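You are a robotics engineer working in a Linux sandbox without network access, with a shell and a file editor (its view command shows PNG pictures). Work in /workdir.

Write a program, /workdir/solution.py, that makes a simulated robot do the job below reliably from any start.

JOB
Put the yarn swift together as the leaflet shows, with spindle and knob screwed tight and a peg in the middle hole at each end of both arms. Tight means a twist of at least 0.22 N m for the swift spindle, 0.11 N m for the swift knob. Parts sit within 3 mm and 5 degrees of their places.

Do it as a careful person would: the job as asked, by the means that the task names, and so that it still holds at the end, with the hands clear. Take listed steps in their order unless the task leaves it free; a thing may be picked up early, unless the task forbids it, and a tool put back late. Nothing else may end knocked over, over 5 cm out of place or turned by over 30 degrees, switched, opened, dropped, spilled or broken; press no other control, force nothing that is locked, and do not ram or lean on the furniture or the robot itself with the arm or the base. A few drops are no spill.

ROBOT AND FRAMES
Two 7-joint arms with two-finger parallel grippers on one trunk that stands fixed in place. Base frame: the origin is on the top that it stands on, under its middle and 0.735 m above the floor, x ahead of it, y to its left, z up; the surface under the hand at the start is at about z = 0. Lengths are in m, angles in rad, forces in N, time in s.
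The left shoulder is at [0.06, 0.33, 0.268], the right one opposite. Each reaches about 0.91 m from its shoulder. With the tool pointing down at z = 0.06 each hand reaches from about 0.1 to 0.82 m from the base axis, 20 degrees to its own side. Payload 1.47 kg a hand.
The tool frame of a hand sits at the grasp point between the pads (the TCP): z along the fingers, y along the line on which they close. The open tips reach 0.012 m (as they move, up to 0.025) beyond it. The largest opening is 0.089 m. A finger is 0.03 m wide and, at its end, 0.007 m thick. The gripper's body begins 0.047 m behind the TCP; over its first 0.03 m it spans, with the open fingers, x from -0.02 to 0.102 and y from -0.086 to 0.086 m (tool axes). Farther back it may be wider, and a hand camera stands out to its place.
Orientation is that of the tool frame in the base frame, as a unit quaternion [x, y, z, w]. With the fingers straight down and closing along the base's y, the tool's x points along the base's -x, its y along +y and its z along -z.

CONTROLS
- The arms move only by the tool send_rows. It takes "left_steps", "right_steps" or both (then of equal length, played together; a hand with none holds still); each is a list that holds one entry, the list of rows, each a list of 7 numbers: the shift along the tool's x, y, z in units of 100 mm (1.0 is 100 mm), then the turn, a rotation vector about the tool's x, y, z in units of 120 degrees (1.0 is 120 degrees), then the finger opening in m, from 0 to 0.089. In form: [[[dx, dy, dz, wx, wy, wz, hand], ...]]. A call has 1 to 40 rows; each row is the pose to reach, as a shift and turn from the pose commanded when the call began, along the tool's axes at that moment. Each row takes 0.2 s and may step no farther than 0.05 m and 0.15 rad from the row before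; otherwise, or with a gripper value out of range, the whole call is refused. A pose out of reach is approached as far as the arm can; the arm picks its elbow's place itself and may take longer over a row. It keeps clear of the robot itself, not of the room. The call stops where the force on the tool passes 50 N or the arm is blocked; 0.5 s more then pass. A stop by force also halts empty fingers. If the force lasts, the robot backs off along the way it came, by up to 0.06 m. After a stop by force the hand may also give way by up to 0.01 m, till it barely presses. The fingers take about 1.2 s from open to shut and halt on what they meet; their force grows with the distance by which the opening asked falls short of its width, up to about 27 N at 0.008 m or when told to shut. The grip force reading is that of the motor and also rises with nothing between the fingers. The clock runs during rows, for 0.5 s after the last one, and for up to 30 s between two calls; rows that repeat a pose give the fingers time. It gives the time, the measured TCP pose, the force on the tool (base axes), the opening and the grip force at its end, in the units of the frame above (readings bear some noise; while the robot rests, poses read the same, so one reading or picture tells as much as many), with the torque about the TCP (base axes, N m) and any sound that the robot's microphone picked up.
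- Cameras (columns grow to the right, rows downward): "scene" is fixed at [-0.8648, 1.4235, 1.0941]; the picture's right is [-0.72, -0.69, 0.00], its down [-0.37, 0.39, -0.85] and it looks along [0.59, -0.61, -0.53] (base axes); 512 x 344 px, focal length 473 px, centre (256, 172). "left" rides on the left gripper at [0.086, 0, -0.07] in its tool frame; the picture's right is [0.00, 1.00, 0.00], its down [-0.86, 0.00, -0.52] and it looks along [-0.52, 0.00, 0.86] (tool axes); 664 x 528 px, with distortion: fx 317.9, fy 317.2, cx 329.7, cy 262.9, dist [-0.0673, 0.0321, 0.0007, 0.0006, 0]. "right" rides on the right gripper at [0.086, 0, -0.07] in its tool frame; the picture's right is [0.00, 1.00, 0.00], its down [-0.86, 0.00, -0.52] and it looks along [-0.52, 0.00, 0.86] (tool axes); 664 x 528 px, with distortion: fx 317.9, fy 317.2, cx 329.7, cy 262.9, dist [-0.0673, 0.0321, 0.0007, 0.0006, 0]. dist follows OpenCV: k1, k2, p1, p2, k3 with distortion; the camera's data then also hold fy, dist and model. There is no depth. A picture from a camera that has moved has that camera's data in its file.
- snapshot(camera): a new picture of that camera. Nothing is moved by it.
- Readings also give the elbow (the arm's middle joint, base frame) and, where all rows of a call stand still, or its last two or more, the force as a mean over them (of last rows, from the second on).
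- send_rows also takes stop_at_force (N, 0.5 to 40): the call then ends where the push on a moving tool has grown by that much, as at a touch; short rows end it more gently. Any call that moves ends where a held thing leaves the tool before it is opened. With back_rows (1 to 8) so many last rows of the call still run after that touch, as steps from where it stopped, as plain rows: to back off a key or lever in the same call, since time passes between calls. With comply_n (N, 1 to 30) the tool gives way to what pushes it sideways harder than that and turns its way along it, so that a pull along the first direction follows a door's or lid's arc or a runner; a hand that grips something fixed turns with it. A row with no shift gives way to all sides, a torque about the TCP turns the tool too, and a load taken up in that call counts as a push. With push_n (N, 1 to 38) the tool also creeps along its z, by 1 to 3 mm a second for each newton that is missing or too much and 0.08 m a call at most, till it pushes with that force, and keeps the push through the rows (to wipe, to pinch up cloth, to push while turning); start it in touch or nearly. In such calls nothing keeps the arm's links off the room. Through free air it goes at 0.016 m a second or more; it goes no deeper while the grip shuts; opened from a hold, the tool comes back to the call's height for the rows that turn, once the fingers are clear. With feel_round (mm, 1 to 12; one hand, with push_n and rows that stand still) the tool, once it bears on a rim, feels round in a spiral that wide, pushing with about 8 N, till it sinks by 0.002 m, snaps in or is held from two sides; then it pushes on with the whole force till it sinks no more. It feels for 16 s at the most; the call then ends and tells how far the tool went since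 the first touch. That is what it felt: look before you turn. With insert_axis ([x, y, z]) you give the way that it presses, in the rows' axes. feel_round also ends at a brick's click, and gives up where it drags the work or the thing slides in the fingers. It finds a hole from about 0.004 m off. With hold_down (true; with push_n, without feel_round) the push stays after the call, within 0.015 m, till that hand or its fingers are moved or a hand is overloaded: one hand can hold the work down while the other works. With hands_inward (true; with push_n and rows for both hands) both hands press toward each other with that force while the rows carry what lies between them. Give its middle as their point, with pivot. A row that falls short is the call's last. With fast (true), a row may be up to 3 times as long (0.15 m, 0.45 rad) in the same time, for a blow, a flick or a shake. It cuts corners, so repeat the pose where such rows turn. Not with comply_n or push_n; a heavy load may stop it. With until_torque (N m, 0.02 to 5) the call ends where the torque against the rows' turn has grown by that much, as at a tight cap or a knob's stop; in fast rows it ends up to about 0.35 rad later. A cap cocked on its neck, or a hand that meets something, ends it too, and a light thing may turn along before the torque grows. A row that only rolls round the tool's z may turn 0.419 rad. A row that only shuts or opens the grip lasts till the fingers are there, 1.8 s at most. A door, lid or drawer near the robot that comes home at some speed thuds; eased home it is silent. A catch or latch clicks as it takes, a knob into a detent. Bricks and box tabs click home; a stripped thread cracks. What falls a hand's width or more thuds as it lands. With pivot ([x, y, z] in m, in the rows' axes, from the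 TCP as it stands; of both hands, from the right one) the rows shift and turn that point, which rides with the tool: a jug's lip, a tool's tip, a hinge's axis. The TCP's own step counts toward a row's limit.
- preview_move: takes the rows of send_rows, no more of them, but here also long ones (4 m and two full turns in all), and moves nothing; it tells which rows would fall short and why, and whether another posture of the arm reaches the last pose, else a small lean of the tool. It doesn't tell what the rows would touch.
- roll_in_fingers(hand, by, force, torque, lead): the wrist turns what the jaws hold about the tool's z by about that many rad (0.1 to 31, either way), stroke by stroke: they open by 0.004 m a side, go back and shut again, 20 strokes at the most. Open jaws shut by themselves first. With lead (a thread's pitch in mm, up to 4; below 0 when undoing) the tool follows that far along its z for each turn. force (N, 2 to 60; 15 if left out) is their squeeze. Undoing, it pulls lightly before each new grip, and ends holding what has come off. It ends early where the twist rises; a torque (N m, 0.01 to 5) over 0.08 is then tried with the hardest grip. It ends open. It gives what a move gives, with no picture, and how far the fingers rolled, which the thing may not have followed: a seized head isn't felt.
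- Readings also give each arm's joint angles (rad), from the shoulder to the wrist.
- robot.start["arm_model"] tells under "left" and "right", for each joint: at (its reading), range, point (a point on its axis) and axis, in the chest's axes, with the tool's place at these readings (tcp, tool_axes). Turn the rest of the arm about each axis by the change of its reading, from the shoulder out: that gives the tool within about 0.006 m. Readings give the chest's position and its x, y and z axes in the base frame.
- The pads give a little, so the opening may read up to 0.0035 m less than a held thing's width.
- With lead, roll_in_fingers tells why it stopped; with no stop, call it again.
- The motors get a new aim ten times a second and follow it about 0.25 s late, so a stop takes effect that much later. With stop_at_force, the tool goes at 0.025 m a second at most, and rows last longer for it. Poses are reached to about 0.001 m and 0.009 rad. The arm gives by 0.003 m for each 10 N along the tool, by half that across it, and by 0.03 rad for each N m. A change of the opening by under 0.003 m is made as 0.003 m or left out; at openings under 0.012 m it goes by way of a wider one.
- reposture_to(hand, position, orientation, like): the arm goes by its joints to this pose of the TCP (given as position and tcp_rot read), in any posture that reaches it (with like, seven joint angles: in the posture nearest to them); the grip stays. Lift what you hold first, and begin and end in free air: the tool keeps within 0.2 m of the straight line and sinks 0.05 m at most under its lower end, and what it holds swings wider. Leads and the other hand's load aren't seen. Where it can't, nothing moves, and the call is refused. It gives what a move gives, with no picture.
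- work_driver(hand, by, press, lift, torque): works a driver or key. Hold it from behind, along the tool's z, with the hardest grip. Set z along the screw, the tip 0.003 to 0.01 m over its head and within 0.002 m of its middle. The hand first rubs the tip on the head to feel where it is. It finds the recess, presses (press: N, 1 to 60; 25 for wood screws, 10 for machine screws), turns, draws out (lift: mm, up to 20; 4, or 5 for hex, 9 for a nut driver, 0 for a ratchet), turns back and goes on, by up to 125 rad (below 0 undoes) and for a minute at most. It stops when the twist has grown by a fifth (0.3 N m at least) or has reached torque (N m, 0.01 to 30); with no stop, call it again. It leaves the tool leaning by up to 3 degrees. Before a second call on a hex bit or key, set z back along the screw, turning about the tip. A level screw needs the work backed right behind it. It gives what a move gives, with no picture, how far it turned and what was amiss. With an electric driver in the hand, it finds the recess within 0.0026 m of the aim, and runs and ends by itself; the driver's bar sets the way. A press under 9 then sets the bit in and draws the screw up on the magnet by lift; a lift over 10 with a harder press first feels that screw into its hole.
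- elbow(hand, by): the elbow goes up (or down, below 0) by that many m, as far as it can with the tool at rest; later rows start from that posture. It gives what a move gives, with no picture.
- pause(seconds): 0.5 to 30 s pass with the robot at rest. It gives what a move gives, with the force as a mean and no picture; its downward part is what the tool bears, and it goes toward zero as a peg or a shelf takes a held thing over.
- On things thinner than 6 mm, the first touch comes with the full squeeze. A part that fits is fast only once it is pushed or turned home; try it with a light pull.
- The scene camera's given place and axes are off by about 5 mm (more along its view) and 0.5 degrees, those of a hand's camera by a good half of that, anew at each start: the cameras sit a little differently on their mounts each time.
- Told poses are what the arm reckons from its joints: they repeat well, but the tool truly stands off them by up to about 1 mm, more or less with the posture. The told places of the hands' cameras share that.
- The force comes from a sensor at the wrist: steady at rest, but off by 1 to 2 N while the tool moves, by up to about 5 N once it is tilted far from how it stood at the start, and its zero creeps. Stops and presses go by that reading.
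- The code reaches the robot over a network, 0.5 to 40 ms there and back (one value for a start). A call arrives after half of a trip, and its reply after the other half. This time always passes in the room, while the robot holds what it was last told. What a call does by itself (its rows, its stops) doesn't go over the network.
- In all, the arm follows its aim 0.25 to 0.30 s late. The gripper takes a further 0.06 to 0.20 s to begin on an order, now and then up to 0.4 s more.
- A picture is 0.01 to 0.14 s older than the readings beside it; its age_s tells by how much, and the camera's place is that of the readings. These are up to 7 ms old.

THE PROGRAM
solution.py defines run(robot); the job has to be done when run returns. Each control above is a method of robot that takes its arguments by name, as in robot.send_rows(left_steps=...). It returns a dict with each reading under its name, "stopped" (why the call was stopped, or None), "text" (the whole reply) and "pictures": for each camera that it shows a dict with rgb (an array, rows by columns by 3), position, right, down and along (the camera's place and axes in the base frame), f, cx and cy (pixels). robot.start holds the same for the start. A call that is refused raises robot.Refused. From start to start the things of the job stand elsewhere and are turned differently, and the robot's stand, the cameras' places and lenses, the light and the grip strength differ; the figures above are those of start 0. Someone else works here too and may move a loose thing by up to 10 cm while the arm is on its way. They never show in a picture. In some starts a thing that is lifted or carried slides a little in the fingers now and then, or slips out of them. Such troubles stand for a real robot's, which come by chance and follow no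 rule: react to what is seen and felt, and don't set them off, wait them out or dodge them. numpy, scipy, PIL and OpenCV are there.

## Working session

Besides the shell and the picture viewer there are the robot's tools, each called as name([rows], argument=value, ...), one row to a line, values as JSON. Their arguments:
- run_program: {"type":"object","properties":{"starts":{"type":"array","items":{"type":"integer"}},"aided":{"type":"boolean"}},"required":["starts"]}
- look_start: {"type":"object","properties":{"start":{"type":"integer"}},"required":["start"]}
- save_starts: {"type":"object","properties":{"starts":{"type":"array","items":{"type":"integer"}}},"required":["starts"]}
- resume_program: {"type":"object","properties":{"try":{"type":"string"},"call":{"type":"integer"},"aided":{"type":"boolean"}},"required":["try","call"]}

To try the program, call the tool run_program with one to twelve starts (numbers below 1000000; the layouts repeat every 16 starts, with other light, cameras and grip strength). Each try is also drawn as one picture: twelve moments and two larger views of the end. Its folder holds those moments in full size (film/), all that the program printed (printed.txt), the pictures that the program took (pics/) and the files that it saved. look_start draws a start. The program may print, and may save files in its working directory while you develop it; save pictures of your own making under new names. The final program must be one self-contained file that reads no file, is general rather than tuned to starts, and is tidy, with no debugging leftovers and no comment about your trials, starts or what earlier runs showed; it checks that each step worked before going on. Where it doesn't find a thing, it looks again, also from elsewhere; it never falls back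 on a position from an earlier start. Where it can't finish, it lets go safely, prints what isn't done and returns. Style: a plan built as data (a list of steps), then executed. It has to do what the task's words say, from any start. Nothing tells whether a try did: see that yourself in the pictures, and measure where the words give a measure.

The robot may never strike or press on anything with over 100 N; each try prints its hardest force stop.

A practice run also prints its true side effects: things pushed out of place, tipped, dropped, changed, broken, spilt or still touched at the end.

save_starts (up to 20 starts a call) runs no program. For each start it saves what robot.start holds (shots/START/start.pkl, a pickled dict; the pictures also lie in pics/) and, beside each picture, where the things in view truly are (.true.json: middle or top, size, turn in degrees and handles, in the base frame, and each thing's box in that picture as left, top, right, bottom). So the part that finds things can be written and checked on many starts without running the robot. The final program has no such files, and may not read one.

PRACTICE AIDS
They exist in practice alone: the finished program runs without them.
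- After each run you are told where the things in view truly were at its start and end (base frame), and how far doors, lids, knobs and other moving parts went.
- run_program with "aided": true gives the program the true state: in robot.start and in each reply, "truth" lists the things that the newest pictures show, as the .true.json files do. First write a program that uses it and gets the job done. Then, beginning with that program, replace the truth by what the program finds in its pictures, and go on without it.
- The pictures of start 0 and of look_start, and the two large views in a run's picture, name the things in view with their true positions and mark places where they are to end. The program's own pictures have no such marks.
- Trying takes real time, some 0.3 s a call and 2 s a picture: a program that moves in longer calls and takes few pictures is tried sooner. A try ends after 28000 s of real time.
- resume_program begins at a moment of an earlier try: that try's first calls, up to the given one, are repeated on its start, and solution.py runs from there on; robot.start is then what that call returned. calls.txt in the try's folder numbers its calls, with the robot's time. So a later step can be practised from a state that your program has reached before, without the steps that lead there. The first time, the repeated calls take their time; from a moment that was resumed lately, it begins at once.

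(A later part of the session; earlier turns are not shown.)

run_program(starts=[86,94,95,96,97,100,103,104], aided=true)

```text
start 86: the program ran to its end; ended at 1063 s after 465 calls; force stops 0; side effects: none; picture: runs/045_start86/film.png
truly, at the start (base frame, m): upper swift foot middle [0.298, 0.448, 0.02], turned -2.0 degrees; bearing ring middle [0.156, 0.381, 0.004], turned -168.0 degrees; bearing ring middle [0.246, 0.382, 0.013], turned -127.0 degrees; swift arm middle [0.455, 0.295, 0.018], turned -90.0 degrees; swift arm middle [0.455, -0.195, 0.018], turned -90.0 degrees; swift peg middle [0.34, -0.21, 0.062], turned -90.0 degrees; swift peg middle [0.34, -0.258, 0.062], turned -90.0 degrees; swift peg middle [0.34, -0.306, 0.062], turned -90.0 degrees; swift peg middle [0.34, -0.354, 0.062], turned -90.0 degrees; swift spindle middle [0.253, 0.245, 0.026], turned -29.0 degrees; swift knob middle [0.227, -0.245, 0.021], turned -35.0 degrees; yarn swift leaflet middle [0.612, 0.032, 0.133], turned -89.0 degrees; lower swift foot middle [0.34, 0.05, 0.02], turned -90.0 degrees; green work board middle [0.34, 0.05, 0.014], turned -90.0 degrees
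truly, at the end (base frame, m): upper swift foot middle [0.342, 0.053, 0.02], turned -179.0 degrees; swift arm middle [0.342, 0.053, 0.072], turned -125.0 degrees; swift arm middle [0.342, 0.053, 0.072], turned 144.0 degrees; swift peg middle [0.34, -0.306, 0.062], turned -90.0 degrees; swift peg middle [0.34, -0.354, 0.062], turned -90.0 degrees; swift spindle middle [0.342, 0.053, 0.057], turned 114.0 degrees
put upper ring: the upper ring slipped out of the left hand
put upper ring: no hand has a free way to the upper ring
put upper ring: no hand has a free way to the upper ring
put upper ring: the upper ring is not between the fingers
put upper ring: the upper ring is not between the fingers
put upper ring: the upper ring is not between the fingers
Not done: put upper ring, put knob, screw knob, centre knob, tighten knob, square arms, put peg 1, put peg 2, put peg 3, put peg 4, square arms, inspect
calls 465 shots 108 sim 1063 cpu 124

start 94: the program ran to its end; ended at 1886 s after 881 calls; force stops 0; side effects: none; picture: runs/045_start94/film.png
truly, at the start (base frame, m): upper swift foot middle [0.31, 0.451, 0.02], turned 142.0 degrees; bearing ring middle [0.205, 0.59, 0.013], turned 75.0 degrees; swift arm middle [0.455, 0.395, 0.018], turned -90.0 degrees; swift arm middle [0.455, -0.095, 0.018], turned -90.0 degrees; swift peg middle [0.34, -0.11, 0.062], turned -90.0 degrees; swift peg middle [0.34, -0.158, 0.062], turned -90.0 degrees; swift peg middle [0.34, -0.206, 0.062], turned -90.0 degrees; swift peg middle [0.34, -0.254, 0.062], turned -90.0 degrees; swift spindle middle [0.187, 0.254, 0.017], turned -10.0 degrees; swift knob middle [0.245, -0.15, 0.021], turned -90.0 degrees; lower swift foot middle [0.34, 0.15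, 0.02], turned -90.0 degrees; yarn swift leaflet middle [0.613, 0.168, 0.133], turned -91.0 degrees; green work board middle [0.34, 0.15, 0.014], turned -90.0 degrees
truly, at the end (base frame, m): upper swift foot middle [0.347, 0.142, 0.02], turned 177.0 degrees; bearing ring middle [0.347, 0.141, 0.085], turned 93.0 degrees; swift arm middle [0.348, 0.141, 0.072], turned -94.0 degrees; swift arm middle [0.348, 0.142, 0.072], turned -4.0 degrees; swift peg middle [0.338, -0.003, 0.115], turned 161.0 degrees; swift peg middle [0.357, 0.286, 0.115], turned -37.0 degrees; swift peg middle [0.492, 0.132, 0.115], turned 115.0 degrees; swift peg middle [0.203, 0.151, 0.115], turned 173.0 degrees; swift spindle middle [0.347, 0.141, 0.057], turned 127.0 degrees; swift knob middle [0.347, 0.141, 0.102], turned -170.0 degrees
put upper ring: the upper ring slipped out of the left hand
put knob: the knob slipped out of the left hand
put peg 1: the peg 1 slipped out of the left hand
put peg 1: the left hand was held up on its way
put peg 3: the peg 3 slipped out of the right hand
put peg 4: the peg 4 slipped out of the left hand
The swift is put together.
calls 881 shots 194 sim 1886 cpu 210

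start 95: the program ran to its end; ended at 1663 s after 735 calls; force stops 0; side effects: none; picture: runs/045_start95/film.png
truly, at the start (base frame, m): upper swift foot middle [0.354, 0.211, 0.02], turned -73.0 degrees; bearing ring middle [0.059, 0.249, 0.004], turned 169.0 degrees; bearing ring middle [0.24, 0.366, 0.013], turned 83.0 degrees; swift arm middle [0.455, 0.195, 0.018], turned -90.0 degrees; swift arm middle [0.455, -0.295, 0.018], turned -90.0 degrees; swift peg middle [0.34, -0.31, 0.062], turned -90.0 degrees; swift peg middle [0.34, -0.358, 0.062], turned -90.0 degrees; swift peg middle [0.34, -0.406, 0.062], turned -90.0 degrees; swift peg middle [0.34, -0.454, 0.062], turned -90.0 degrees; swift spindle middle [0.233, -0.01, 0.026], turned 3.0 degrees; swift knob middle [0.298, -0.361, 0.021], turned 79.0 degrees; yarn swift leaflet middle [0.608, -0.074, 0.133], turned -90.0 degrees; lower swift foot middle [0.34, -0.05, 0.02], turned -90.0 degrees; green work board middle [0.34, -0.05, 0.014], turned -90.0 degrees
truly, at the end (base frame, m): upper swift foot middle [0.346, -0.049, 0.02], turned 180.0 degrees; bearing ring middle [0.346, -0.049, 0.085], turned 168.0 degrees; bearing ring middle [0.347, -0.049, 0.059], turned 85.0 degrees; swift arm middle [0.346, -0.049, 0.072], turned -90.0 degrees; swift arm middle [0.346, -0.049, 0.072], turned 180.0 degrees; swift peg middle [0.341, -0.31, 0.062], turned -90.0 degrees; swift peg middle [0.341, -0.358, 0.062], turned -90.0 degrees; swift peg middle [0.341, -0.406, 0.062], turned -90.0 degrees; swift peg middle [0.341, -0.454, 0.062], turned -90.0 degrees; swift spindle middle [0.346, -0.049, 0.057], turned 138.0 degrees; swift knob middle [0.268, 0.069, 0.021], turned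 153.0 degrees
put upper ring: the upper ring slipped out of the left hand
put knob: the knob slipped out of the right hand
put knob: the knob does not go into its place
put knob: the knob does not go into its place
put knob: the knob does not go into its place
put knob: the knob does not go into its place
put knob: the knob does not go into its place
Not done: put knob, screw knob, centre knob, tighten knob, square arms, put peg 1, put peg 2, put peg 3, put peg 4, square arms, inspect
calls 735 shots 105 sim 1663 cpu 99

start 96: the program ran to its end; ended at 1909 s after 843 calls; force stops 0; side effects: none; picture: runs/045_start96/film.png
truly, at the start (base frame, m): upper swift foot middle [0.28, 0.614, 0.019], turned -106.0 degrees; bearing ring middle [0.094, 0.521, 0.004], turned 94.0 degrees; bearing ring middle [0.038, 0.538, 0.004], turned -152.0 degrees; swift arm middle [0.394, 0.492, 0.018], turned -84.0 degrees; swift arm middle [0.405, -0.045, 0.018], turned -90.0 degrees; swift peg middle [0.29, -0.06, 0.062], turned -90.0 degrees; swift peg middle [0.29, -0.108, 0.062], turned -90.0 degrees; swift peg middle [0.29, -0.156, 0.062], turned -90.0 degrees; swift peg middle [0.29, -0.204, 0.062], turned -90.0 degrees; swift spindle middle [0.211, 0.286, 0.026], turned -87.0 degrees; swift knob middle [0.232, -0.086, 0.021], turned -77.0 degrees; yarn swift leaflet middle [0.569, 0.268, 0.133], turned -90.0 degrees; lower swift foot middle [0.29, 0.2, 0.02], turned -90.0 degrees; green work board middle [0.29, 0.2, 0.014], turned -90.0 degrees
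truly, at the end (base frame, m): upper swift foot middle [0.3, 0.197, 0.02], turned -180.0 degrees; bearing ring middle [0.301, 0.198, 0.085], turned 97.0 degrees; bearing ring middle [0.301, 0.198, 0.059], turned -164.0 degrees; swift arm middle [0.301, 0.198, 0.072], turned -89.0 degrees; swift arm middle [0.301, 0.198, 0.072], turned 1.0 degrees; swift peg middle [0.291, -0.06, 0.062], turned -90.0 degrees; swift peg middle [0.291, -0.108, 0.062], turned -90.0 degrees; swift peg middle [0.291, -0.156, 0.062], turned -90.0 degrees; swift peg middle [0.291, -0.204, 0.062], turned -90.0 degrees; swift spindle middle [0.301, 0.197, 0.057], turned 175.0 degrees; swift knob middle [0.401, 0.32, 0.021], turned -60.0 degrees
put lower arm: the lower arm does not go into its place
put upper ring: the upper ring slipped out of the left hand
put knob: the knob slipped out of the left hand
put knob: the knob does not go into its place
put knob: the knob does not go into its place
put knob: the knob does not go into its place
put knob: the knob does not go into its place
put knob: the knob does not go into its place
Not done: put knob, screw knob, centre knob, tighten knob, square arms, put peg 1, put peg 2, put peg 3, put peg 4, square arms, inspect
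calls 843 shots 117 sim 1909 cpu 136

start 97: the program ran to its end; ended at 1440 s after 678 calls; force stops 0; side effects: none; picture: runs/045_start97/film.png
truly, at the start (base frame, m): upper swift foot middle [0.349, 0.376, 0.019], turned 65.0 degrees; bearing ring middle [0.245, 0.327, 0.013], turned 41.0 degrees; bearing ring middle [0.178, 0.334, 0.009], turned -132.0 degrees; swift arm middle [0.455, 0.195, 0.018], turned -90.0 degrees; swift arm middle [0.455, -0.295, 0.018], turned -90.0 degrees; swift peg middle [0.34, -0.31, 0.062], turned -90.0 degrees; swift peg middle [0.34, -0.358, 0.062], turned -90.0 degrees; swift peg middle [0.34, -0.406, 0.062], turned -90.0 degrees; swift peg middle [0.34, -0.454, 0.062], turned -90.0 degrees; swift spindle middle [0.214, 0.096, 0.026], turned -78.0 degrees; swift knob middle [0.244, -0.331, 0.021], turned -78.0 degrees; yarn swift leaflet middle [0.616, -0.145, 0.133], turned -92.0 degrees; lower swift foot middle [0.34, -0.05, 0.02], turned -90.0 degrees; green work board middle [0.34, -0.05, 0.014], turned -90.0 degrees
truly, at the end (base frame, m): upper swift foot middle [0.341, -0.05, 0.02], turned -1.0 degrees; swift arm middle [0.342, -0.05, 0.072], turned -92.0 degrees; swift arm middle [0.342, -0.05, 0.072], turned 179.0 degrees; swift peg middle [0.34, -0.31, 0.062], turned -90.0 degrees; swift peg middle [0.341, -0.358, 0.062], turned -90.0 degrees; swift peg middle [0.449, 0.103, 0.019], turned -22.0 degrees; swift peg middle [0.341, -0.454, 0.062], turned -90.0 degrees; swift spindle middle [0.342, -0.05, 0.057], turned -15.0 degrees; swift knob middle [0.342, -0.05, 0.102], turned -85.0 degrees
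put upper arm: the upper arm slipped out of the right hand
put upper ring: the upper ring slipped out of the left hand
put upper ring: the upper ring slipped out of the left hand
put knob: the knob slipped out of the right hand
put knob: no hand has a free way to set the knob down
put peg 1: the peg 1 slipped out of the right hand
put peg 1: no hand has a free way to the place of the peg 1
put peg 1: no hand has a free way to the place of the peg 1
put peg 1: no hand has a free way to the place of the peg 1
put peg 1: no hand has a free way to the place of the peg 1
put peg 1: no hand has a free way to the place of the peg 1
Not done: put peg 1, put peg 2, put peg 3, put peg 4, square arms, inspect
calls 678 shots 126 sim 1440 cpu 103

start 100: the program ran to its end; ended at 1938 s after 933 calls; force stops 0; side effects: none; picture: runs/045_start100/film.png
truly, at the start (base frame, m): upper swift foot middle [0.401, 0.27, 0.02], turned -89.0 degrees; bearing ring middle [0.173, 0.353, 0.004], turned -43.0 degrees; swift arm middle [0.455, 0.295, 0.018], turned -90.0 degrees; swift arm middle [0.455, -0.195, 0.018], turned -90.0 degrees; swift peg middle [0.34, -0.21, 0.062], turned -90.0 degrees; swift peg middle [0.34, -0.258, 0.062], turned -90.0 degrees; swift peg middle [0.34, -0.306, 0.062], turned -90.0 degrees; swift peg middle [0.34, -0.354, 0.062], turned -90.0 degrees; swift spindle middle [0.194, 0.178, 0.026], turned -160.0 degrees; swift knob middle [0.232, -0.228, 0.021], turned -117.0 degrees; lower swift foot middle [0.34, 0.05, 0.02], turned -90.0 degrees; green work board middle [0.34, 0.05, 0.014], turned -90.0 degrees; yarn swift leaflet middle [0.612, 0.068, 0.133], turned -87.0 degrees
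truly, at the end (base frame, m): upper swift foot middle [0.341, 0.047, 0.02], turned 0.0 degrees; swift arm middle [0.341, 0.047, 0.072], turned -92.0 degrees; swift arm middle [0.341, 0.047, 0.072], turned 178.0 degrees; swift peg middle [0.347, 0.191, 0.115], turned -33.0 degrees; swift peg middle [0.486, 0.042, 0.115], turned 130.0 degrees; swift peg middle [0.196, 0.053, 0.115], turned 52.0 degrees; swift peg middle [0.336, -0.098, 0.115], turned -89.0 degrees; swift knob middle [0.341, 0.047, 0.102], turned 133.0 degrees
put upper ring: the upper ring slipped out of the left hand
put knob: the knob slipped out of the left hand
put peg 1: the peg 1 slipped out of the right hand
put peg 1: no hand has a free way to the place of the peg 1
put peg 1: no hand has a free way to the place of the peg 1
put peg 1: no hand has a free way to the place of the peg 1
put peg 3: the peg 3 slipped out of the right hand
put peg 4: the peg 4 slipped out of the right hand
put peg 4: no hand has a free way to the place of the peg 4
The swift is put together.
calls 933 shots 191 sim 1938 cpu 147

start 103: the program ran to its end; ended at 2570 s after 1112 calls; force stops 0; side effects: none; picture: runs/045_start103/film.png
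truly, at the start (base frame, m): upper swift foot middle [0.322, 0.454, 0.019], turned -99.0 degrees; bearing ring middle [0.159, 0.334, 0.013], turned 66.0 degrees; bearing ring middle [0.146, 0.493, 0.013], turned 48.0 degrees; swift arm middle [0.405, 0.295, 0.018], turned -90.0 degrees; swift arm middle [0.405, -0.195, 0.018], turned -90.0 degrees; swift peg middle [0.29, -0.21, 0.062], turned -90.0 degrees; swift peg middle [0.29, -0.258, 0.062], turned -90.0 degrees; swift peg middle [0.29, -0.306, 0.062], turned -90.0 degrees; swift peg middle [0.29, -0.354, 0.062], turned -90.0 degrees; swift spindle middle [0.187, 0.142, 0.026], turned -40.0 degrees; yarn swift leaflet middle [0.56, 0.05, 0.133], turned -90.0 degrees; lower swift foot middle [0.29, 0.05, 0.02], turned -90.0 degrees; green work board middle [0.29, 0.05, 0.014], turned -90.0 degrees
truly, at the end (base frame, m): upper swift foot middle [0.292, 0.049, 0.02], turned 180.0 degrees; bearing ring middle [0.292, 0.048, 0.085], turned 130.0 degrees; swift arm middle [0.292, 0.049, 0.072], turned -38.0 degrees; swift arm middle [0.292, 0.049, 0.072], turned 53.0 degrees; swift peg middle [0.408, -0.04, 0.115], turned -49.0 degrees; swift peg middle [0.398, -0.001, 0.019], turned -93.0 degrees; swift spindle middle [0.292, 0.049, 0.057], turned 11.0 degrees; swift knob middle [0.292, 0.049, 0.102], turned 51.0 degrees
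put upper ring: the upper ring slipped out of the left hand
put knob: the left hand was held up on its way
put knob: the left hand was held up on its way
put knob: the left hand was held up on its way
put knob: the knob slipped out of the left hand
put peg 1: the peg 1 slipped out of the left hand
put peg 3: the peg 3 slipped out of the right hand
put peg 3: the right hand has no clear way
put peg 3: no hand has a free way to the place of the peg 3
put peg 4: the peg 4 slipped out of the right hand
put peg 4: no hand has a free way to the peg 4
put peg 4: no hand has a free way to the peg 4
put peg 4: no hand has a free way to the peg 4
put peg 4: no hand has a free way to the peg 4
put peg 4: no hand has a free way to the peg 4
Not done: put peg 4, square arms, inspect
calls 1112 shots 282 sim 2570 cpu 361

start 104: the program ran to its end; ended at 1010 s after 433 calls; force stops 0; side effects: none; picture: runs/045_start104/film.png
truly, at the start (base frame, m): upper swift foot middle [0.358, 0.443, 0.02], turned 113.0 degrees; bearing ring middle [0.226, 0.554, 0.013], turned -36.0 degrees; swift arm middle [0.455, 0.345, 0.018], turned -90.0 degrees; swift arm middle [0.455, -0.145, 0.018], turned -90.0 degrees; swift peg middle [0.34, -0.16, 0.062], turned -90.0 degrees; swift peg middle [0.34, -0.208, 0.062], turned -90.0 degrees; swift peg middle [0.34, -0.256, 0.062], turned -90.0 degrees; swift peg middle [0.34, -0.304, 0.062], turned -90.0 degrees; swift spindle middle [0.268, 0.196, 0.026], turned -7.0 degrees; swift knob middle [0.245, -0.2, 0.021], turned -90.0 degrees; lower swift foot middle [0.34, 0.1, 0.02], turned -90.0 degrees; green work board middle [0.34, 0.1, 0.014], turned -90.0 degrees; yarn swift leaflet middle [0.609, 0.207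, 0.133], turned -91.0 degrees
truly, at the end (base frame, m): upper swift foot middle [0.235, 0.045, 0.019], turned -124.0 degrees; bearing ring middle [0.111, 0.545, 0.004], turned -33.0 degrees; swift arm middle [0.456, 0.345, 0.018], turned -90.0 degrees; swift arm middle [0.456, -0.145, 0.018], turned -90.0 degrees; swift peg middle [0.341, -0.16, 0.062], turned -90.0 degrees; swift peg middle [0.341, -0.208, 0.062], turned -90.0 degrees; swift peg middle [0.341, -0.256, 0.062], turned -90.0 degrees; swift peg middle [0.341, -0.304, 0.062], turned -90.0 degrees; swift spindle middle [0.234, 0.045, 0.062], turned -169.0 degrees; swift knob middle [0.246, -0.2, 0.021], turned -90.0 degrees
put spindle: the swift is not seen where it stood
put spindle: the spindle is nowhere to be seen
put spindle: the spindle is nowhere to be seen
put spindle: no hand has a free way to the spindle
put spindle: no hand has a free way to the spindle
put spindle: the spindle is nowhere to be seen
Not done: put spindle, screw spindle, centre spindle, tighten spindle, put lower ring, put lower arm, put upper arm, put upper ring, put knob, screw knob, centre knob, tighten knob, square arms, put peg 1, put peg 2, put peg 3, put peg 4, square arms, inspect
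calls 433 shots 150 sim 1010 cpu 151
```

```bash
cd /workdir && ls && wc -l src/* && cat L.sh && cat mk.py
```

```text
L.sh
_all.py
build.py
dev.py
e1.py
e2.py
e3.py
e4.py
e40.py
e41.py
e5.py
e6.py
e7.py
e8.py
ed.py
final_041.py
lg.py
lib0.py
lib1.py
mk.py
mock.py
mont.py
o0.txt
o1.txt
o2.txt
parts1.py
pics
pv.py
pv2.py
runs
sh.py
shim.py
shots
solution.py
src
src_017
src_020
src_027
src_032
src_037
src_041
src_042
src_044
src_045
st.py
start0
t1.py
t10.py
t11.py
t12.py
t13.py
t14.py
t15.py
t16.py
t17.py
t18.py
t19.py
t2.py
t20.py
t21.py
t22.py
t23.py
t24.py
t25.py
t26.py
t27.py
t28.py
t29.py
t3.py
t30.py
t31.py
t32.py
t33.py
t34.py
t35.py
t36.py
t37.py
t4.py
t42.py
t44.py
t45.py
t46.py
t47.py
t5.py
t6.py
t7.py
t8.py
t9.py
tab.py
tr.sh
vis1.py
x1.py
x18.py
x19.py
x21.py
x22.py
x23.py
x24.py
x25.py
x26.py
x27.py
x28.py
x29.py
x30.py
x31.py
x33.py
x34.py
x35.py
x36.py
x43.py
xw.py
  228 src/a_geom.py
  268 src/b_see.py
  218 src/c_find.py
  265 src/d_hand.py
  383 src/e_work.py
  439 src/f_job.py
 1801 total
#!/bin/bash
# L.sh RUN 'start regex' N [brief]
awk "/$2/{p=1} p" runs/$1/log.txt | grep -v "      M " | awk '/preview:/{n++;last=$0;next} {if(n){sub(/.*\(row/,"(row",last);print "      [" n " previews] " substr(last,1,70);n=0} print}' | sed 's/ J\[[^]]*\] / /; s/ T \[[^]]*\]//; s/^     //; s/stop_at_force/saf/' | { if [ -n "$4" ]; then grep -v '^ #[0-9]* [0-9]*s '; else cat; fi; } | cut -c1-${W:-200} | head -$3
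"""mk.py final | mk.py [from=RUN:STEP] [stop=N] [x=FILE]"""
import sys,glob,base64,pickle
A=dict(a.split('=') if '=' in a else (a,1) for a in sys.argv[1:])
src='\n\n\n'.join(open(f).read().strip('\n') for f in sorted(glob.glob('/workdir/src/*.py')))+'\n'
if 'final' not in A:
    state,call,step='',0,0
    if 'from' in A:
        run,k=A['from'].split(':');raw=open(f'/workdir/runs/{run}/state_{k}.pkl','rb').read();d=pickle.loads(raw)
        state,call,step=base64.b64encode(raw).decode(),d['call'],int(A.get('step',d['step'] if isinstance(d['step'],int) else 99))
        print('resume',run,'call',call,'step',step)
    src+=f"\nRESUME_STATE={state!r}\nRESUME_CALL={call}\nRESUME_STEP={step}\nSTOP_STEP={int(A.get('stop',99))}\n"+open('/workdir/shim.py').read()
    if 'x' in A: src+='\n'+open(A['x']).read()
compile(src,'solution.py','exec');open('/workdir/solution.py','w').write(src)
```

```bash
cd /workdir && cat src/f_job.py
```

```text
# ---------------------------------------------------------------- the job

STROKE = (-0.75, -5.45)     # the tool's twist at the beginning and the end of a screwing stroke
TRIES = 3                   # to put a part in, each after a fresh look
ATTEMPTS = 6                # for each step


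class Job(Bench):
    """The steps that the plan is made of."""
    home = None     # the pose in which the lower foot was found

    def take_stock(self, step):
        """Find the board and all the parts."""
        views = self.survey()
        every = sum(views.values(), [])
        self.scene.find_board(every)
        foot = self.parts['lower foot']
        found = self.scene.search(foot, every, around=self.scene.board.middle, radius=0.13)
        if found is None:
            raise Setback('the lower foot is not seen on the board')
        foot.pose = found.pose
        for hand in self.hands:
            self.calibrate(hand, foot, views[hand])
        for part in self.parts.values():
            if part.shape is not RACK:
                found = self.scene.search(part, every)
                part.pose = found.pose if found else part.pose
        self.scene.find_board(every)
        pegs = np.array([part.pose[:2, 3] for part in self.scene.known() if part.shape is PEG])
        if len(pegs) > 1:
            row = np.linalg.svd(pegs - pegs.mean(0))[2][0]
            self.parts['rack'].pose = pose((*pegs.mean(0), BOARD_TOP), (0, 0, heading(row)))
        backward = foot.pose[:3, 0] @ self.scene.board.pose[:3, 0] < 0
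        self.home = foot.pose = squared(foot) @ about(z=PI * backward)
        foot.base = self.scene.board

    # Putting a part on

    def seat(self, step):
        return self.parts[step.on].pose @ step.offset

    def put(self, step):
        """Bring a part to its seat, and see that it sits there."""
        part, seat, partner = self.parts[step.part], self.seat(step), self.partner(step)
        if not part.base:
            self.make_sure_of(part)
            self.uncover(part)
            self.make_room(part.at(seat))
            if part.shape is PEG and part.lies:     # in the rack, it can be taken by its head
                detour = self.into_rack(part)
                self.insert(self.fetch(part, self.seat(detour), self.hands), detour)
            uncrossed = [hand for hand in self.hands
                         if not partner or hand.outward * (seat - partner.pose)[1, 3] > -0.15]
            hand = self.fetch(part, seat, uncrossed)
            self.insert(hand, step)
            self.sight_swift(views := [hand.look()])
            if self.in_place(part, views):
                return
        if not self.still_on(part):
            raise Setback(f'the {part.name} is not seen in its place')

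    def into_rack(self, peg):
        """The step that stands a peg in the rack, in the hole with the most room round it."""
        others = self.scene.known(peg, self.parts['rack'])
        steps = [Step(Job.put, peg.name, 'rack', shift(x, 0, RACK.height), entry=0.016) for x in RACK_HOLES]
        return max(steps, key=lambda step: min(other.gap(peg.at(self.seat(step)).skin()) for other in others))

    def still_on(self, part):
        """Whether a mounted part is seen in its place from above; if not, it counts as loose again."""
        self.sight_swift(views := self.overlook(part.middle))
        if not self.in_place(part, views):
            part.base = None
        return part.base is not None

    def uncover(self, part):
        """If the swift's arms keep the hands from a part, swing them aside for as long as it takes to move it."""
        def room(angle):
            return min(arm.at(arm.pose @ about(z=angle)).gap([part.middle], 2) for arm in self.arms())

        if len(self.arms()) == 2 and room(0.0) < 0.06 and not self.grasp_options(part, None, self.hands):
            self.swing_arms(max((-0.65, 0.65), key=room), leeway=0.1)
            self.set_down(self.pick(part, self.hands).hand)
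            self.swing_arms(0.0)

    def make_room(self, bar):
        """Clear loose parts away from where a bar is to go."""
        for other in self.scene.known(bar) if bar.shape.length else ():
            if not other.base and other.shape not in (BLOCK, RACK) and in_the_way(other, bar):
                self.set_down(self.pick(other, self.hands).hand)

    def choose_seating(self, hand, step):
        """How to turn the load on its seat, so that the hand has room and reach."""
        terrain, options, here = Terrain(self.scene, 0.004, hand.load), [], hand.polar(hand.aim, hand.twist)
        for turn in turns(hand.load.shape):
            tcp = shift(z=step.rest) @ self.seat(step) @ turn @ inv(hand.grip)
            if terrain.clearance(apply(tcp, gripper_points(round(hand.width + 0.014, 3)))) > -0.003:
                there = hand.polar(tcp)
                cost = hand.strain(tcp) + 0.1 * abs(there[1] + there[3] - here[1] - here[3])
                if hand.load.shape is KNOB:     # leave the wrist a whole stroke
                    cost += abs(there[3] - STROKE[0])
                if hand.load.shape is PEG:      # an arm's rocking is best seen from its side
                    cost += 0.5 * abs(tcp[:3, 0] @ self.seat(step)[:3, 0])
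                options.append(Option(cost, hand, tcp, step.entry - step.rest + 0.03))
        tcp = self.first_in_reach(options, f'to the place of the {step.part}').tcp
        return inv(shift(z=step.rest) @ self.seat(step)) @ tcp @ hand.grip

    def insert(self, hand, step):
        """Sight the load and its seat in one picture, bring them together and let go."""
        part, base = hand.load, self.parts[step.on]
        for _ in range(TRIES):
            turn = self.choose_seating(hand, step)
            self.travel(hand, shift(z=step.entry + 0.03) @ self.seat(step) @ turn @ inv(hand.grip))
            if self.partner(step) and self.other(hand).opening > 0:
                self.hold_peg(self.other(hand), self.partner(step))
            view, free_force = hand.look(), hand.force
            self.sight_load(hand, view)
            if base in self.mounted():
                self.sight_swift([view])
            goal = self.seat(step) @ turn @ inv(hand.grip)
            hand.glide(shift(z=step.entry + 0.004) @ goal, 0.01)
            if step.enter(self, hand, step, free_force):
                break
            hand.rise(goal[2, 3] + step.entry + 0.01 - hand.aim[2, 3], 0.004)
        else:
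            raise Setback(f'the {part.name} does not go into its place')
        self.release(hand)
        part.pose, part.base = shift(z=step.rest) @ self.seat(step), base if base in self.mounted() else None
        hand.rise(HOVER)
        self.empty_hands()

    def feel_in(self, hand, step, free_force):
        """Bring the load home by feel alone."""
        return hand.sink((hand.tcp - hand.load.pose + self.seat(step))[2, 3] + step.rest, free_force)

    def catch_thread(self, hand, step, free_force):
        """Feel the load onto its thread and give it a first turn; it is on if it then holds against a light pull."""
        if not self.feel_in(hand, step, free_force):
            return False
        hand.roll(hand.twist - STROKE[1], 0.12, push_n=5, until_torque=0.15)
        hand.ease(free_force)
        holds = hand.send(line(hand.aim, shift(z=0.005) @ hand.aim, 0.0005), stop_at_force=2)
        hand.ease(free_force)
        return holds

    def steer_in(self, hand, step, _):
        """Lower a peg into a free arm.  That rocks on the spindle at the least push, so a touch is seen, not felt."""
        peg, arm = hand.load, self.parts[step.on]

        def offset():
            """The hole's place, and the way to it from the peg's tip."""
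            seen = fit([arm], [hand.look()], ROCKING, others=self.scene.known(arm))
            if seen.share() < 0.4:
                raise Setback(f'the {arm.name} is not seen under the {peg.name}')
            hole = (seen.pose @ step.offset)[:3, 3]
            return hole[2], hole - apply(peg.pose, [(0, 0, -step.entry)])[0]

        self.sight_load(hand, hand.look())
        level, way = offset()
        top = hand.tcp[2, 3] + way[2]
        for depth in (0.0065, step.entry - 0.0015):
            for radius in RADII[:8]:
                centre = shift(*way[:2], top - depth - hand.aim[2, 3]) @ hand.aim
                blocked = hand.send(line(hand.aim, centre, 0.001), stop_at_force=3)
                if radius:
                    hand.circle(centre, radius, 0)
                height, way = offset()
                if height > level - 0.001 and not blocked:
                    break
            else:
                return False
            way = np.zeros(3)
        for _ in range(7):      # till the shoulder bears on the arm
            hand.send([shift(z=-0.0007) @ hand.aim])
            if offset()[0] < level - 0.0006:
                return True
        return False

    def enter_peg(self, hand, step, free_force):
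        held = self.other(hand).opening == 0
        return (self.feel_in if held else self.steer_in)(hand, step, free_force)

    def partner(self, step):
        """The peg, if there is one, that already stands in the arm on which the step puts another."""
        return next((part for part in self.mounted() if part.shape is PEG and part.base.name == step.on), None)

    def hold_peg(self, hand, peg):
        """Grip a peg where it stands, so that its arm cannot rock and shake it out."""
        grasp = self.first_in_reach(self.grasp_options(peg, None, [hand]), f'to hold the {peg.name}')
        grip = inv(peg.pose) @ grasp.tcp
        self.travel(hand, grasp.hover)
        hand.set_opening(grasp.opening)
        self.sight_swift([hand.look()])
        self.close_on(hand, peg, peg.pose @ grip)
        hand.load = None

    # Screwing

    def on_axis(self, hand, part, twist):
        """The tool's pose for turning a standing part."""
        place = apply(part.pose, [(0, 0, 0.008 + TIP)])[0]
        return pose(place) @ tool(heading(place - hand.shoulder) + twist)

    def turner(self, part):
        return min(self.hands, key=lambda hand: hand.strain(self.on_axis(hand, part, -PI)))

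    def straddle(self, hand, part, twist):
        """Come down round a mounted part, with open fingers."""
        self.travel(hand, shift(z=HOVER) @ self.on_axis(hand, part, twist))
        hand.set_opening(part.shape.width + 0.016)
        self.sight_swift([hand.look()])
        hand.descend(self.on_axis(hand, part, twist), f'the {part.name}')

    def let_go(self, hand):
        self.release(hand)
        hand.aim = hand.tcp
        hand.rise(HOVER)

    def screw(self, step):
        """Turn a part down its thread, stroke by stroke, till it comes to bear on its seat."""
        part = self.parts[step.part]
        hand = self.turner(part)
        self.straddle(hand, part, STROKE[0])
        for _ in range(14):
            hand.set_opening(0.0)
            if hand.roll(hand.twist - STROKE[1], 0.12, push_n=7, until_torque=0.15):
                break
            hand.set_opening(part.shape.width + 0.012)
            part.pose = shift(z=max(self.seat(step)[2, 3] - part.pose[2, 3], -0.0009)) @ part.pose
            hand.aim = hand.tcp
            hand.roll(hand.twist - STROKE[0], 0.4)
            hand.glide(self.on_axis(hand, part, STROKE[0]))
        else:
            raise Setback(f'the {part.name} turns and turns without coming to bear')
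        self.let_go(hand)
        part.pose = self.seat(step)
        self.sight_swift(views := [hand.look()])
        if not self.in_place(part, views) and not self.in_place(part, self.overlook(part.middle)):
            raise Setback(f'the {part.name} has stopped turning, but is not seen down on its seat')

    def centre(self, step):
        """If the swift has crept over the board, slide it back by the part on its axis."""
        part, foot = self.parts[step.part], self.parts['lower foot']
        distance, angle = apart(foot.pose, self.home)
        if distance > 0.0015 or angle > 0.03:
            hand = self.turner(part)
            self.straddle(hand, part, np.clip(hand.twist, STROKE[1], STROKE[0]))
            hand.set_opening(0.0)
            move = self.home @ inv(foot.pose)
            hand.drag(move @ hand.tcp)
            self.let_go(hand)
            for each in self.mounted():
                each.pose = move @ each.pose
            self.sight_swift([hand.look()])

    def steady(self):
        """Hold a foot by its end, leaning away from the middle.  Returns the hand that holds it."""
        feet, options = [self.parts['lower foot'], self.parts['upper foot']], []
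        terrain = Terrain(self.scene, 0.003, *feet)
        for hand, foot, end, pitch in itertools.product(self.hands, feet, (0, PI), (-0.4, -0.25, -0.55)):
            tcp = foot.pose @ about(z=end) @ shift(0.1, 0, 0.018) @ tool(PI, pitch) @ shift(z=-0.015)
            side = hand.outward * (tcp - foot.pose)[1, 3]
            if side > -0.03 and terrain.clearance(apply(tcp, gripper_points(0.048))) > 0:
                turner = self.other(hand).strain(self.on_axis(self.other(hand), feet[0], -PI))
                options.append(Option(hand.strain(tcp) + turner + abs(pitch + 0.4) - 15 * side, hand, tcp))
        hold = self.first_in_reach(options, 'to hold the feet')
        hand, grip = hold.hand, inv(feet[0].pose) @ hold.tcp
        self.travel(hand, hold.hover)
        hand.set_opening(0.048)
        self.sight_swift([hand.look()])
        hand.descend(feet[0].pose @ grip, 'the foot')
        hand.set_opening(0.0)
        return hand

    def tighten(self, step):
        """Twist a part till it bears the torque.  The feet are kept still by the other hand, or by a push."""
        part, holder, options = self.parts[step.part], None if step.push else self.steady(), []
        free = [hand for hand in self.hands if hand is not holder]
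        for hand, twist in itertools.product(free, np.arange(-4.9, -0.7, 0.3)):
            tcp = self.on_axis(hand, part, twist)
            cost = hand.strain(tcp) + apart(hand.aim, tcp)[0]
            if holder:      # keep the camera on the far side
                cost += 10 * (tcp @ about(z=0.2))[:3, 0] @ (holder.tcp - tcp)[:3, 3]
            options.append(Option(cost, hand, tcp))
        chosen = self.first_in_reach(options, f'to the {part.name}')
        hand, twist = chosen.hand, chosen.hand.polar(chosen.tcp)[3]
        self.straddle(hand, part, twist)
        push = {'push_n': step.push} if step.push else {}
        for torque in step.torques:     # a weak grip slips before it reaches the first
            hand.set_opening(0.0)
            if tight := hand.roll(0.48, 0.012, until_torque=torque, **push):
                break
            self.release(hand)
            hand.glide(self.on_axis(hand, part, twist))
        for each in filter(None, (hand, holder)):
            self.let_go(each)
            self.park(each)
        if not tight:
            self.screw(step)
            raise Setback(f'the {part.name} did not bear the twist')

    # Finishing

    def square_arms(self, step):
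        self.swing_arms(0.0, step.leeway)

    def swing_arms(self, angle, leeway=0.035):
        """Press on the arms beside the knob's place, and swing them till they stand at that angle to the feet."""
        foot, arms = self.parts['lower foot'], self.arms()
        for _ in range(4):
            swing = np.mean([wrap(heading(arm.pose[:3, 0]) - heading(foot.pose[:3, 0]) - angle, PI / 2) for arm in arms])
            if abs(swing) < leeway:
                return
            knob = self.parts['knob'].at(arms[0].pose @ shift(z=LOWER_ARM.height + RING.height))
            hand = self.turner(knob)
            self.straddle(hand, knob, -PI)
            hand.lower(knob.pose[2, 3] - RING.height + TIP - 0.006, 3, 0.001)
            hand.roll(swing, 0.02, push_n=8)
            hand.aim = hand.tcp
            hand.rise(HOVER, 0.005)
            for part in self.mounted():
                if part.shape in (*ARMS, PEG):
                    part.pose = foot.pose @ about(z=-swing) @ inv(foot.pose) @ part.pose
            self.sight_swift([hand.look()])
        raise Setback('the arms do not stay where they are swung')

    def recount(self):
        """Find again any peg that has left its hole."""
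        for peg in [part for part in self.mounted() if part.shape is PEG and not self.still_on(part)]:
            self.seek(peg)

    def inspect(self, step):
        """See that all the pegs still stand; put back those that do not, and then look again."""
        self.recount()
        missing = [each for each in step.steps if not self.parts[each.part].base]
        for each in missing:
            self.put(each)
        if missing:
            raise Setback('pegs had left their holes')

    def empty_hands(self):
        for hand in self.hands:
            hand.aim = hand.tcp
            if hand.load is None and hand.opening == 0:
                self.let_go(hand)
        for hand in self.hands:
            if hand.load is not None and hand.load.shape is PEG:
                with contextlib.suppress(Setback):
                    self.insert(hand, self.into_rack(hand.load))
            if hand.load is not None:
                self.set_down(hand)

    def carry_out(self, step):
        """Do a step; after a setback, start anew with empty hands and a fresh look.  Returns whether it is done."""
        for attempt in range(ATTEMPTS):
            try:
                if attempt:
                    self.empty_hands()
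                if attempt and self.mounted():
                    self.find_swift()
                    self.recount()
                for hand in self.hands:
                    if hand.skewed:
                        self.park(hand)
                step.action(self, step)
                return True
            except Setback as setback:
                print(f'{step}: {setback}')
        return False

    def withdraw(self):
        """Leave with empty hands; a load that finds no free spot is lowered where it is till it rests."""
        try:
            self.empty_hands()
        except Setback as setback:
            print(setback)
        for hand in self.hands:
            try:
                if hand.load is not None:
                    hand.lower(0.0, 3, 0.003)
                    self.let_go(hand)
                self.park(hand)
            except Setback as setback:
                print(setback)


@dataclass
class Step:
    action: object
    part: str = ''
    on: str = ''                    # the part that it is placed by
    offset: np.ndarray = None       # its place in that part's frame
    entry: float = 0.0              # how far above its place it meets the rim or the tip
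    rest: float = 0.0               # how far above its place it comes to rest on a thread
    enter: object = Job.feel_in     # how it is brought home from there
    torques: tuple = ()             # the twist to reach, and the least that will do
    push: float = 0.0
    leeway: float = 0.0             # the swing of the arms that may remain
    steps: tuple = ()               # whose work is looked over

    def __str__(self):
        return f"{self.action.__name__.replace('_', ' ')} {self.part}".strip()


PARTS = {'lower foot': LOWER_FOOT, 'upper foot': UPPER_FOOT, 'lower arm': LOWER_ARM, 'upper arm': UPPER_ARM,
         **{f'peg {k}': PEG for k in range(1, 5)}, 'spindle': SPINDLE, 'knob': KNOB,
         'lower ring': RING, 'upper ring': RING, 'block': BLOCK, 'rack': RACK}
CROSSWISE = about(z=PI / 2)
SPINDLE_PLACE = ('spindle', 'lower foot', shift(z=0.022))
KNOB_PLACE = ('knob', 'spindle', shift(z=0.0584))
PEG_STEPS = tuple(Step(Job.put, f'peg {k}', arm, shift(end * PEG_HOLES[1], 0, 0.018), entry=0.016, enter=Job.enter_peg)
                  for k, (arm, end) in enumerate(itertools.product(('lower arm', 'upper arm'), (-1, 1)), 1))

PLAN = [
    Step(Job.take_stock),
    Step(Job.put, 'upper foot', 'lower foot', CROSSWISE, entry=0.022),
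    Step(Job.put, *SPINDLE_PLACE, entry=0.0165, rest=0.0063),
    Step(Job.screw, *SPINDLE_PLACE),
    Step(Job.centre, *SPINDLE_PLACE),
    Step(Job.tighten, *SPINDLE_PLACE, torques=(0.4, 0.3)),
    Step(Job.put, 'lower ring', 'spindle', shift(z=0.0244), entry=0.0446),
    Step(Job.put, 'lower arm', 'lower foot', shift(z=0.0544), entry=0.0366),
    Step(Job.put, 'upper arm', 'lower arm', CROSSWISE, entry=0.0276),
    Step(Job.put, 'upper ring', 'spindle', shift(z=0.0504), entry=0.0186),
    Step(Job.put, *KNOB_PLACE, entry=0.0106, rest=0.0074, enter=Job.catch_thread),
    Step(Job.screw, *KNOB_PLACE),
    Step(Job.centre, *KNOB_PLACE),
    Step(Job.tighten, *KNOB_PLACE, torques=(0.21, 0.16), push=10),
    Step(Job.square_arms, leeway=0.035),
    *PEG_STEPS,
    Step(Job.square_arms, leeway=0.06),
    Step(Job.inspect, steps=PEG_STEPS),
]


def run(robot):
    job = Job(robot, [Part(name, shape) for name, shape in PARTS.items()])
    left_over = list(itertools.dropwhile(job.carry_out, PLAN))
    job.withdraw()
    print('Not done: ' + ', '.join(map(str, left_over)) if left_over else 'The swift is put together.')
```

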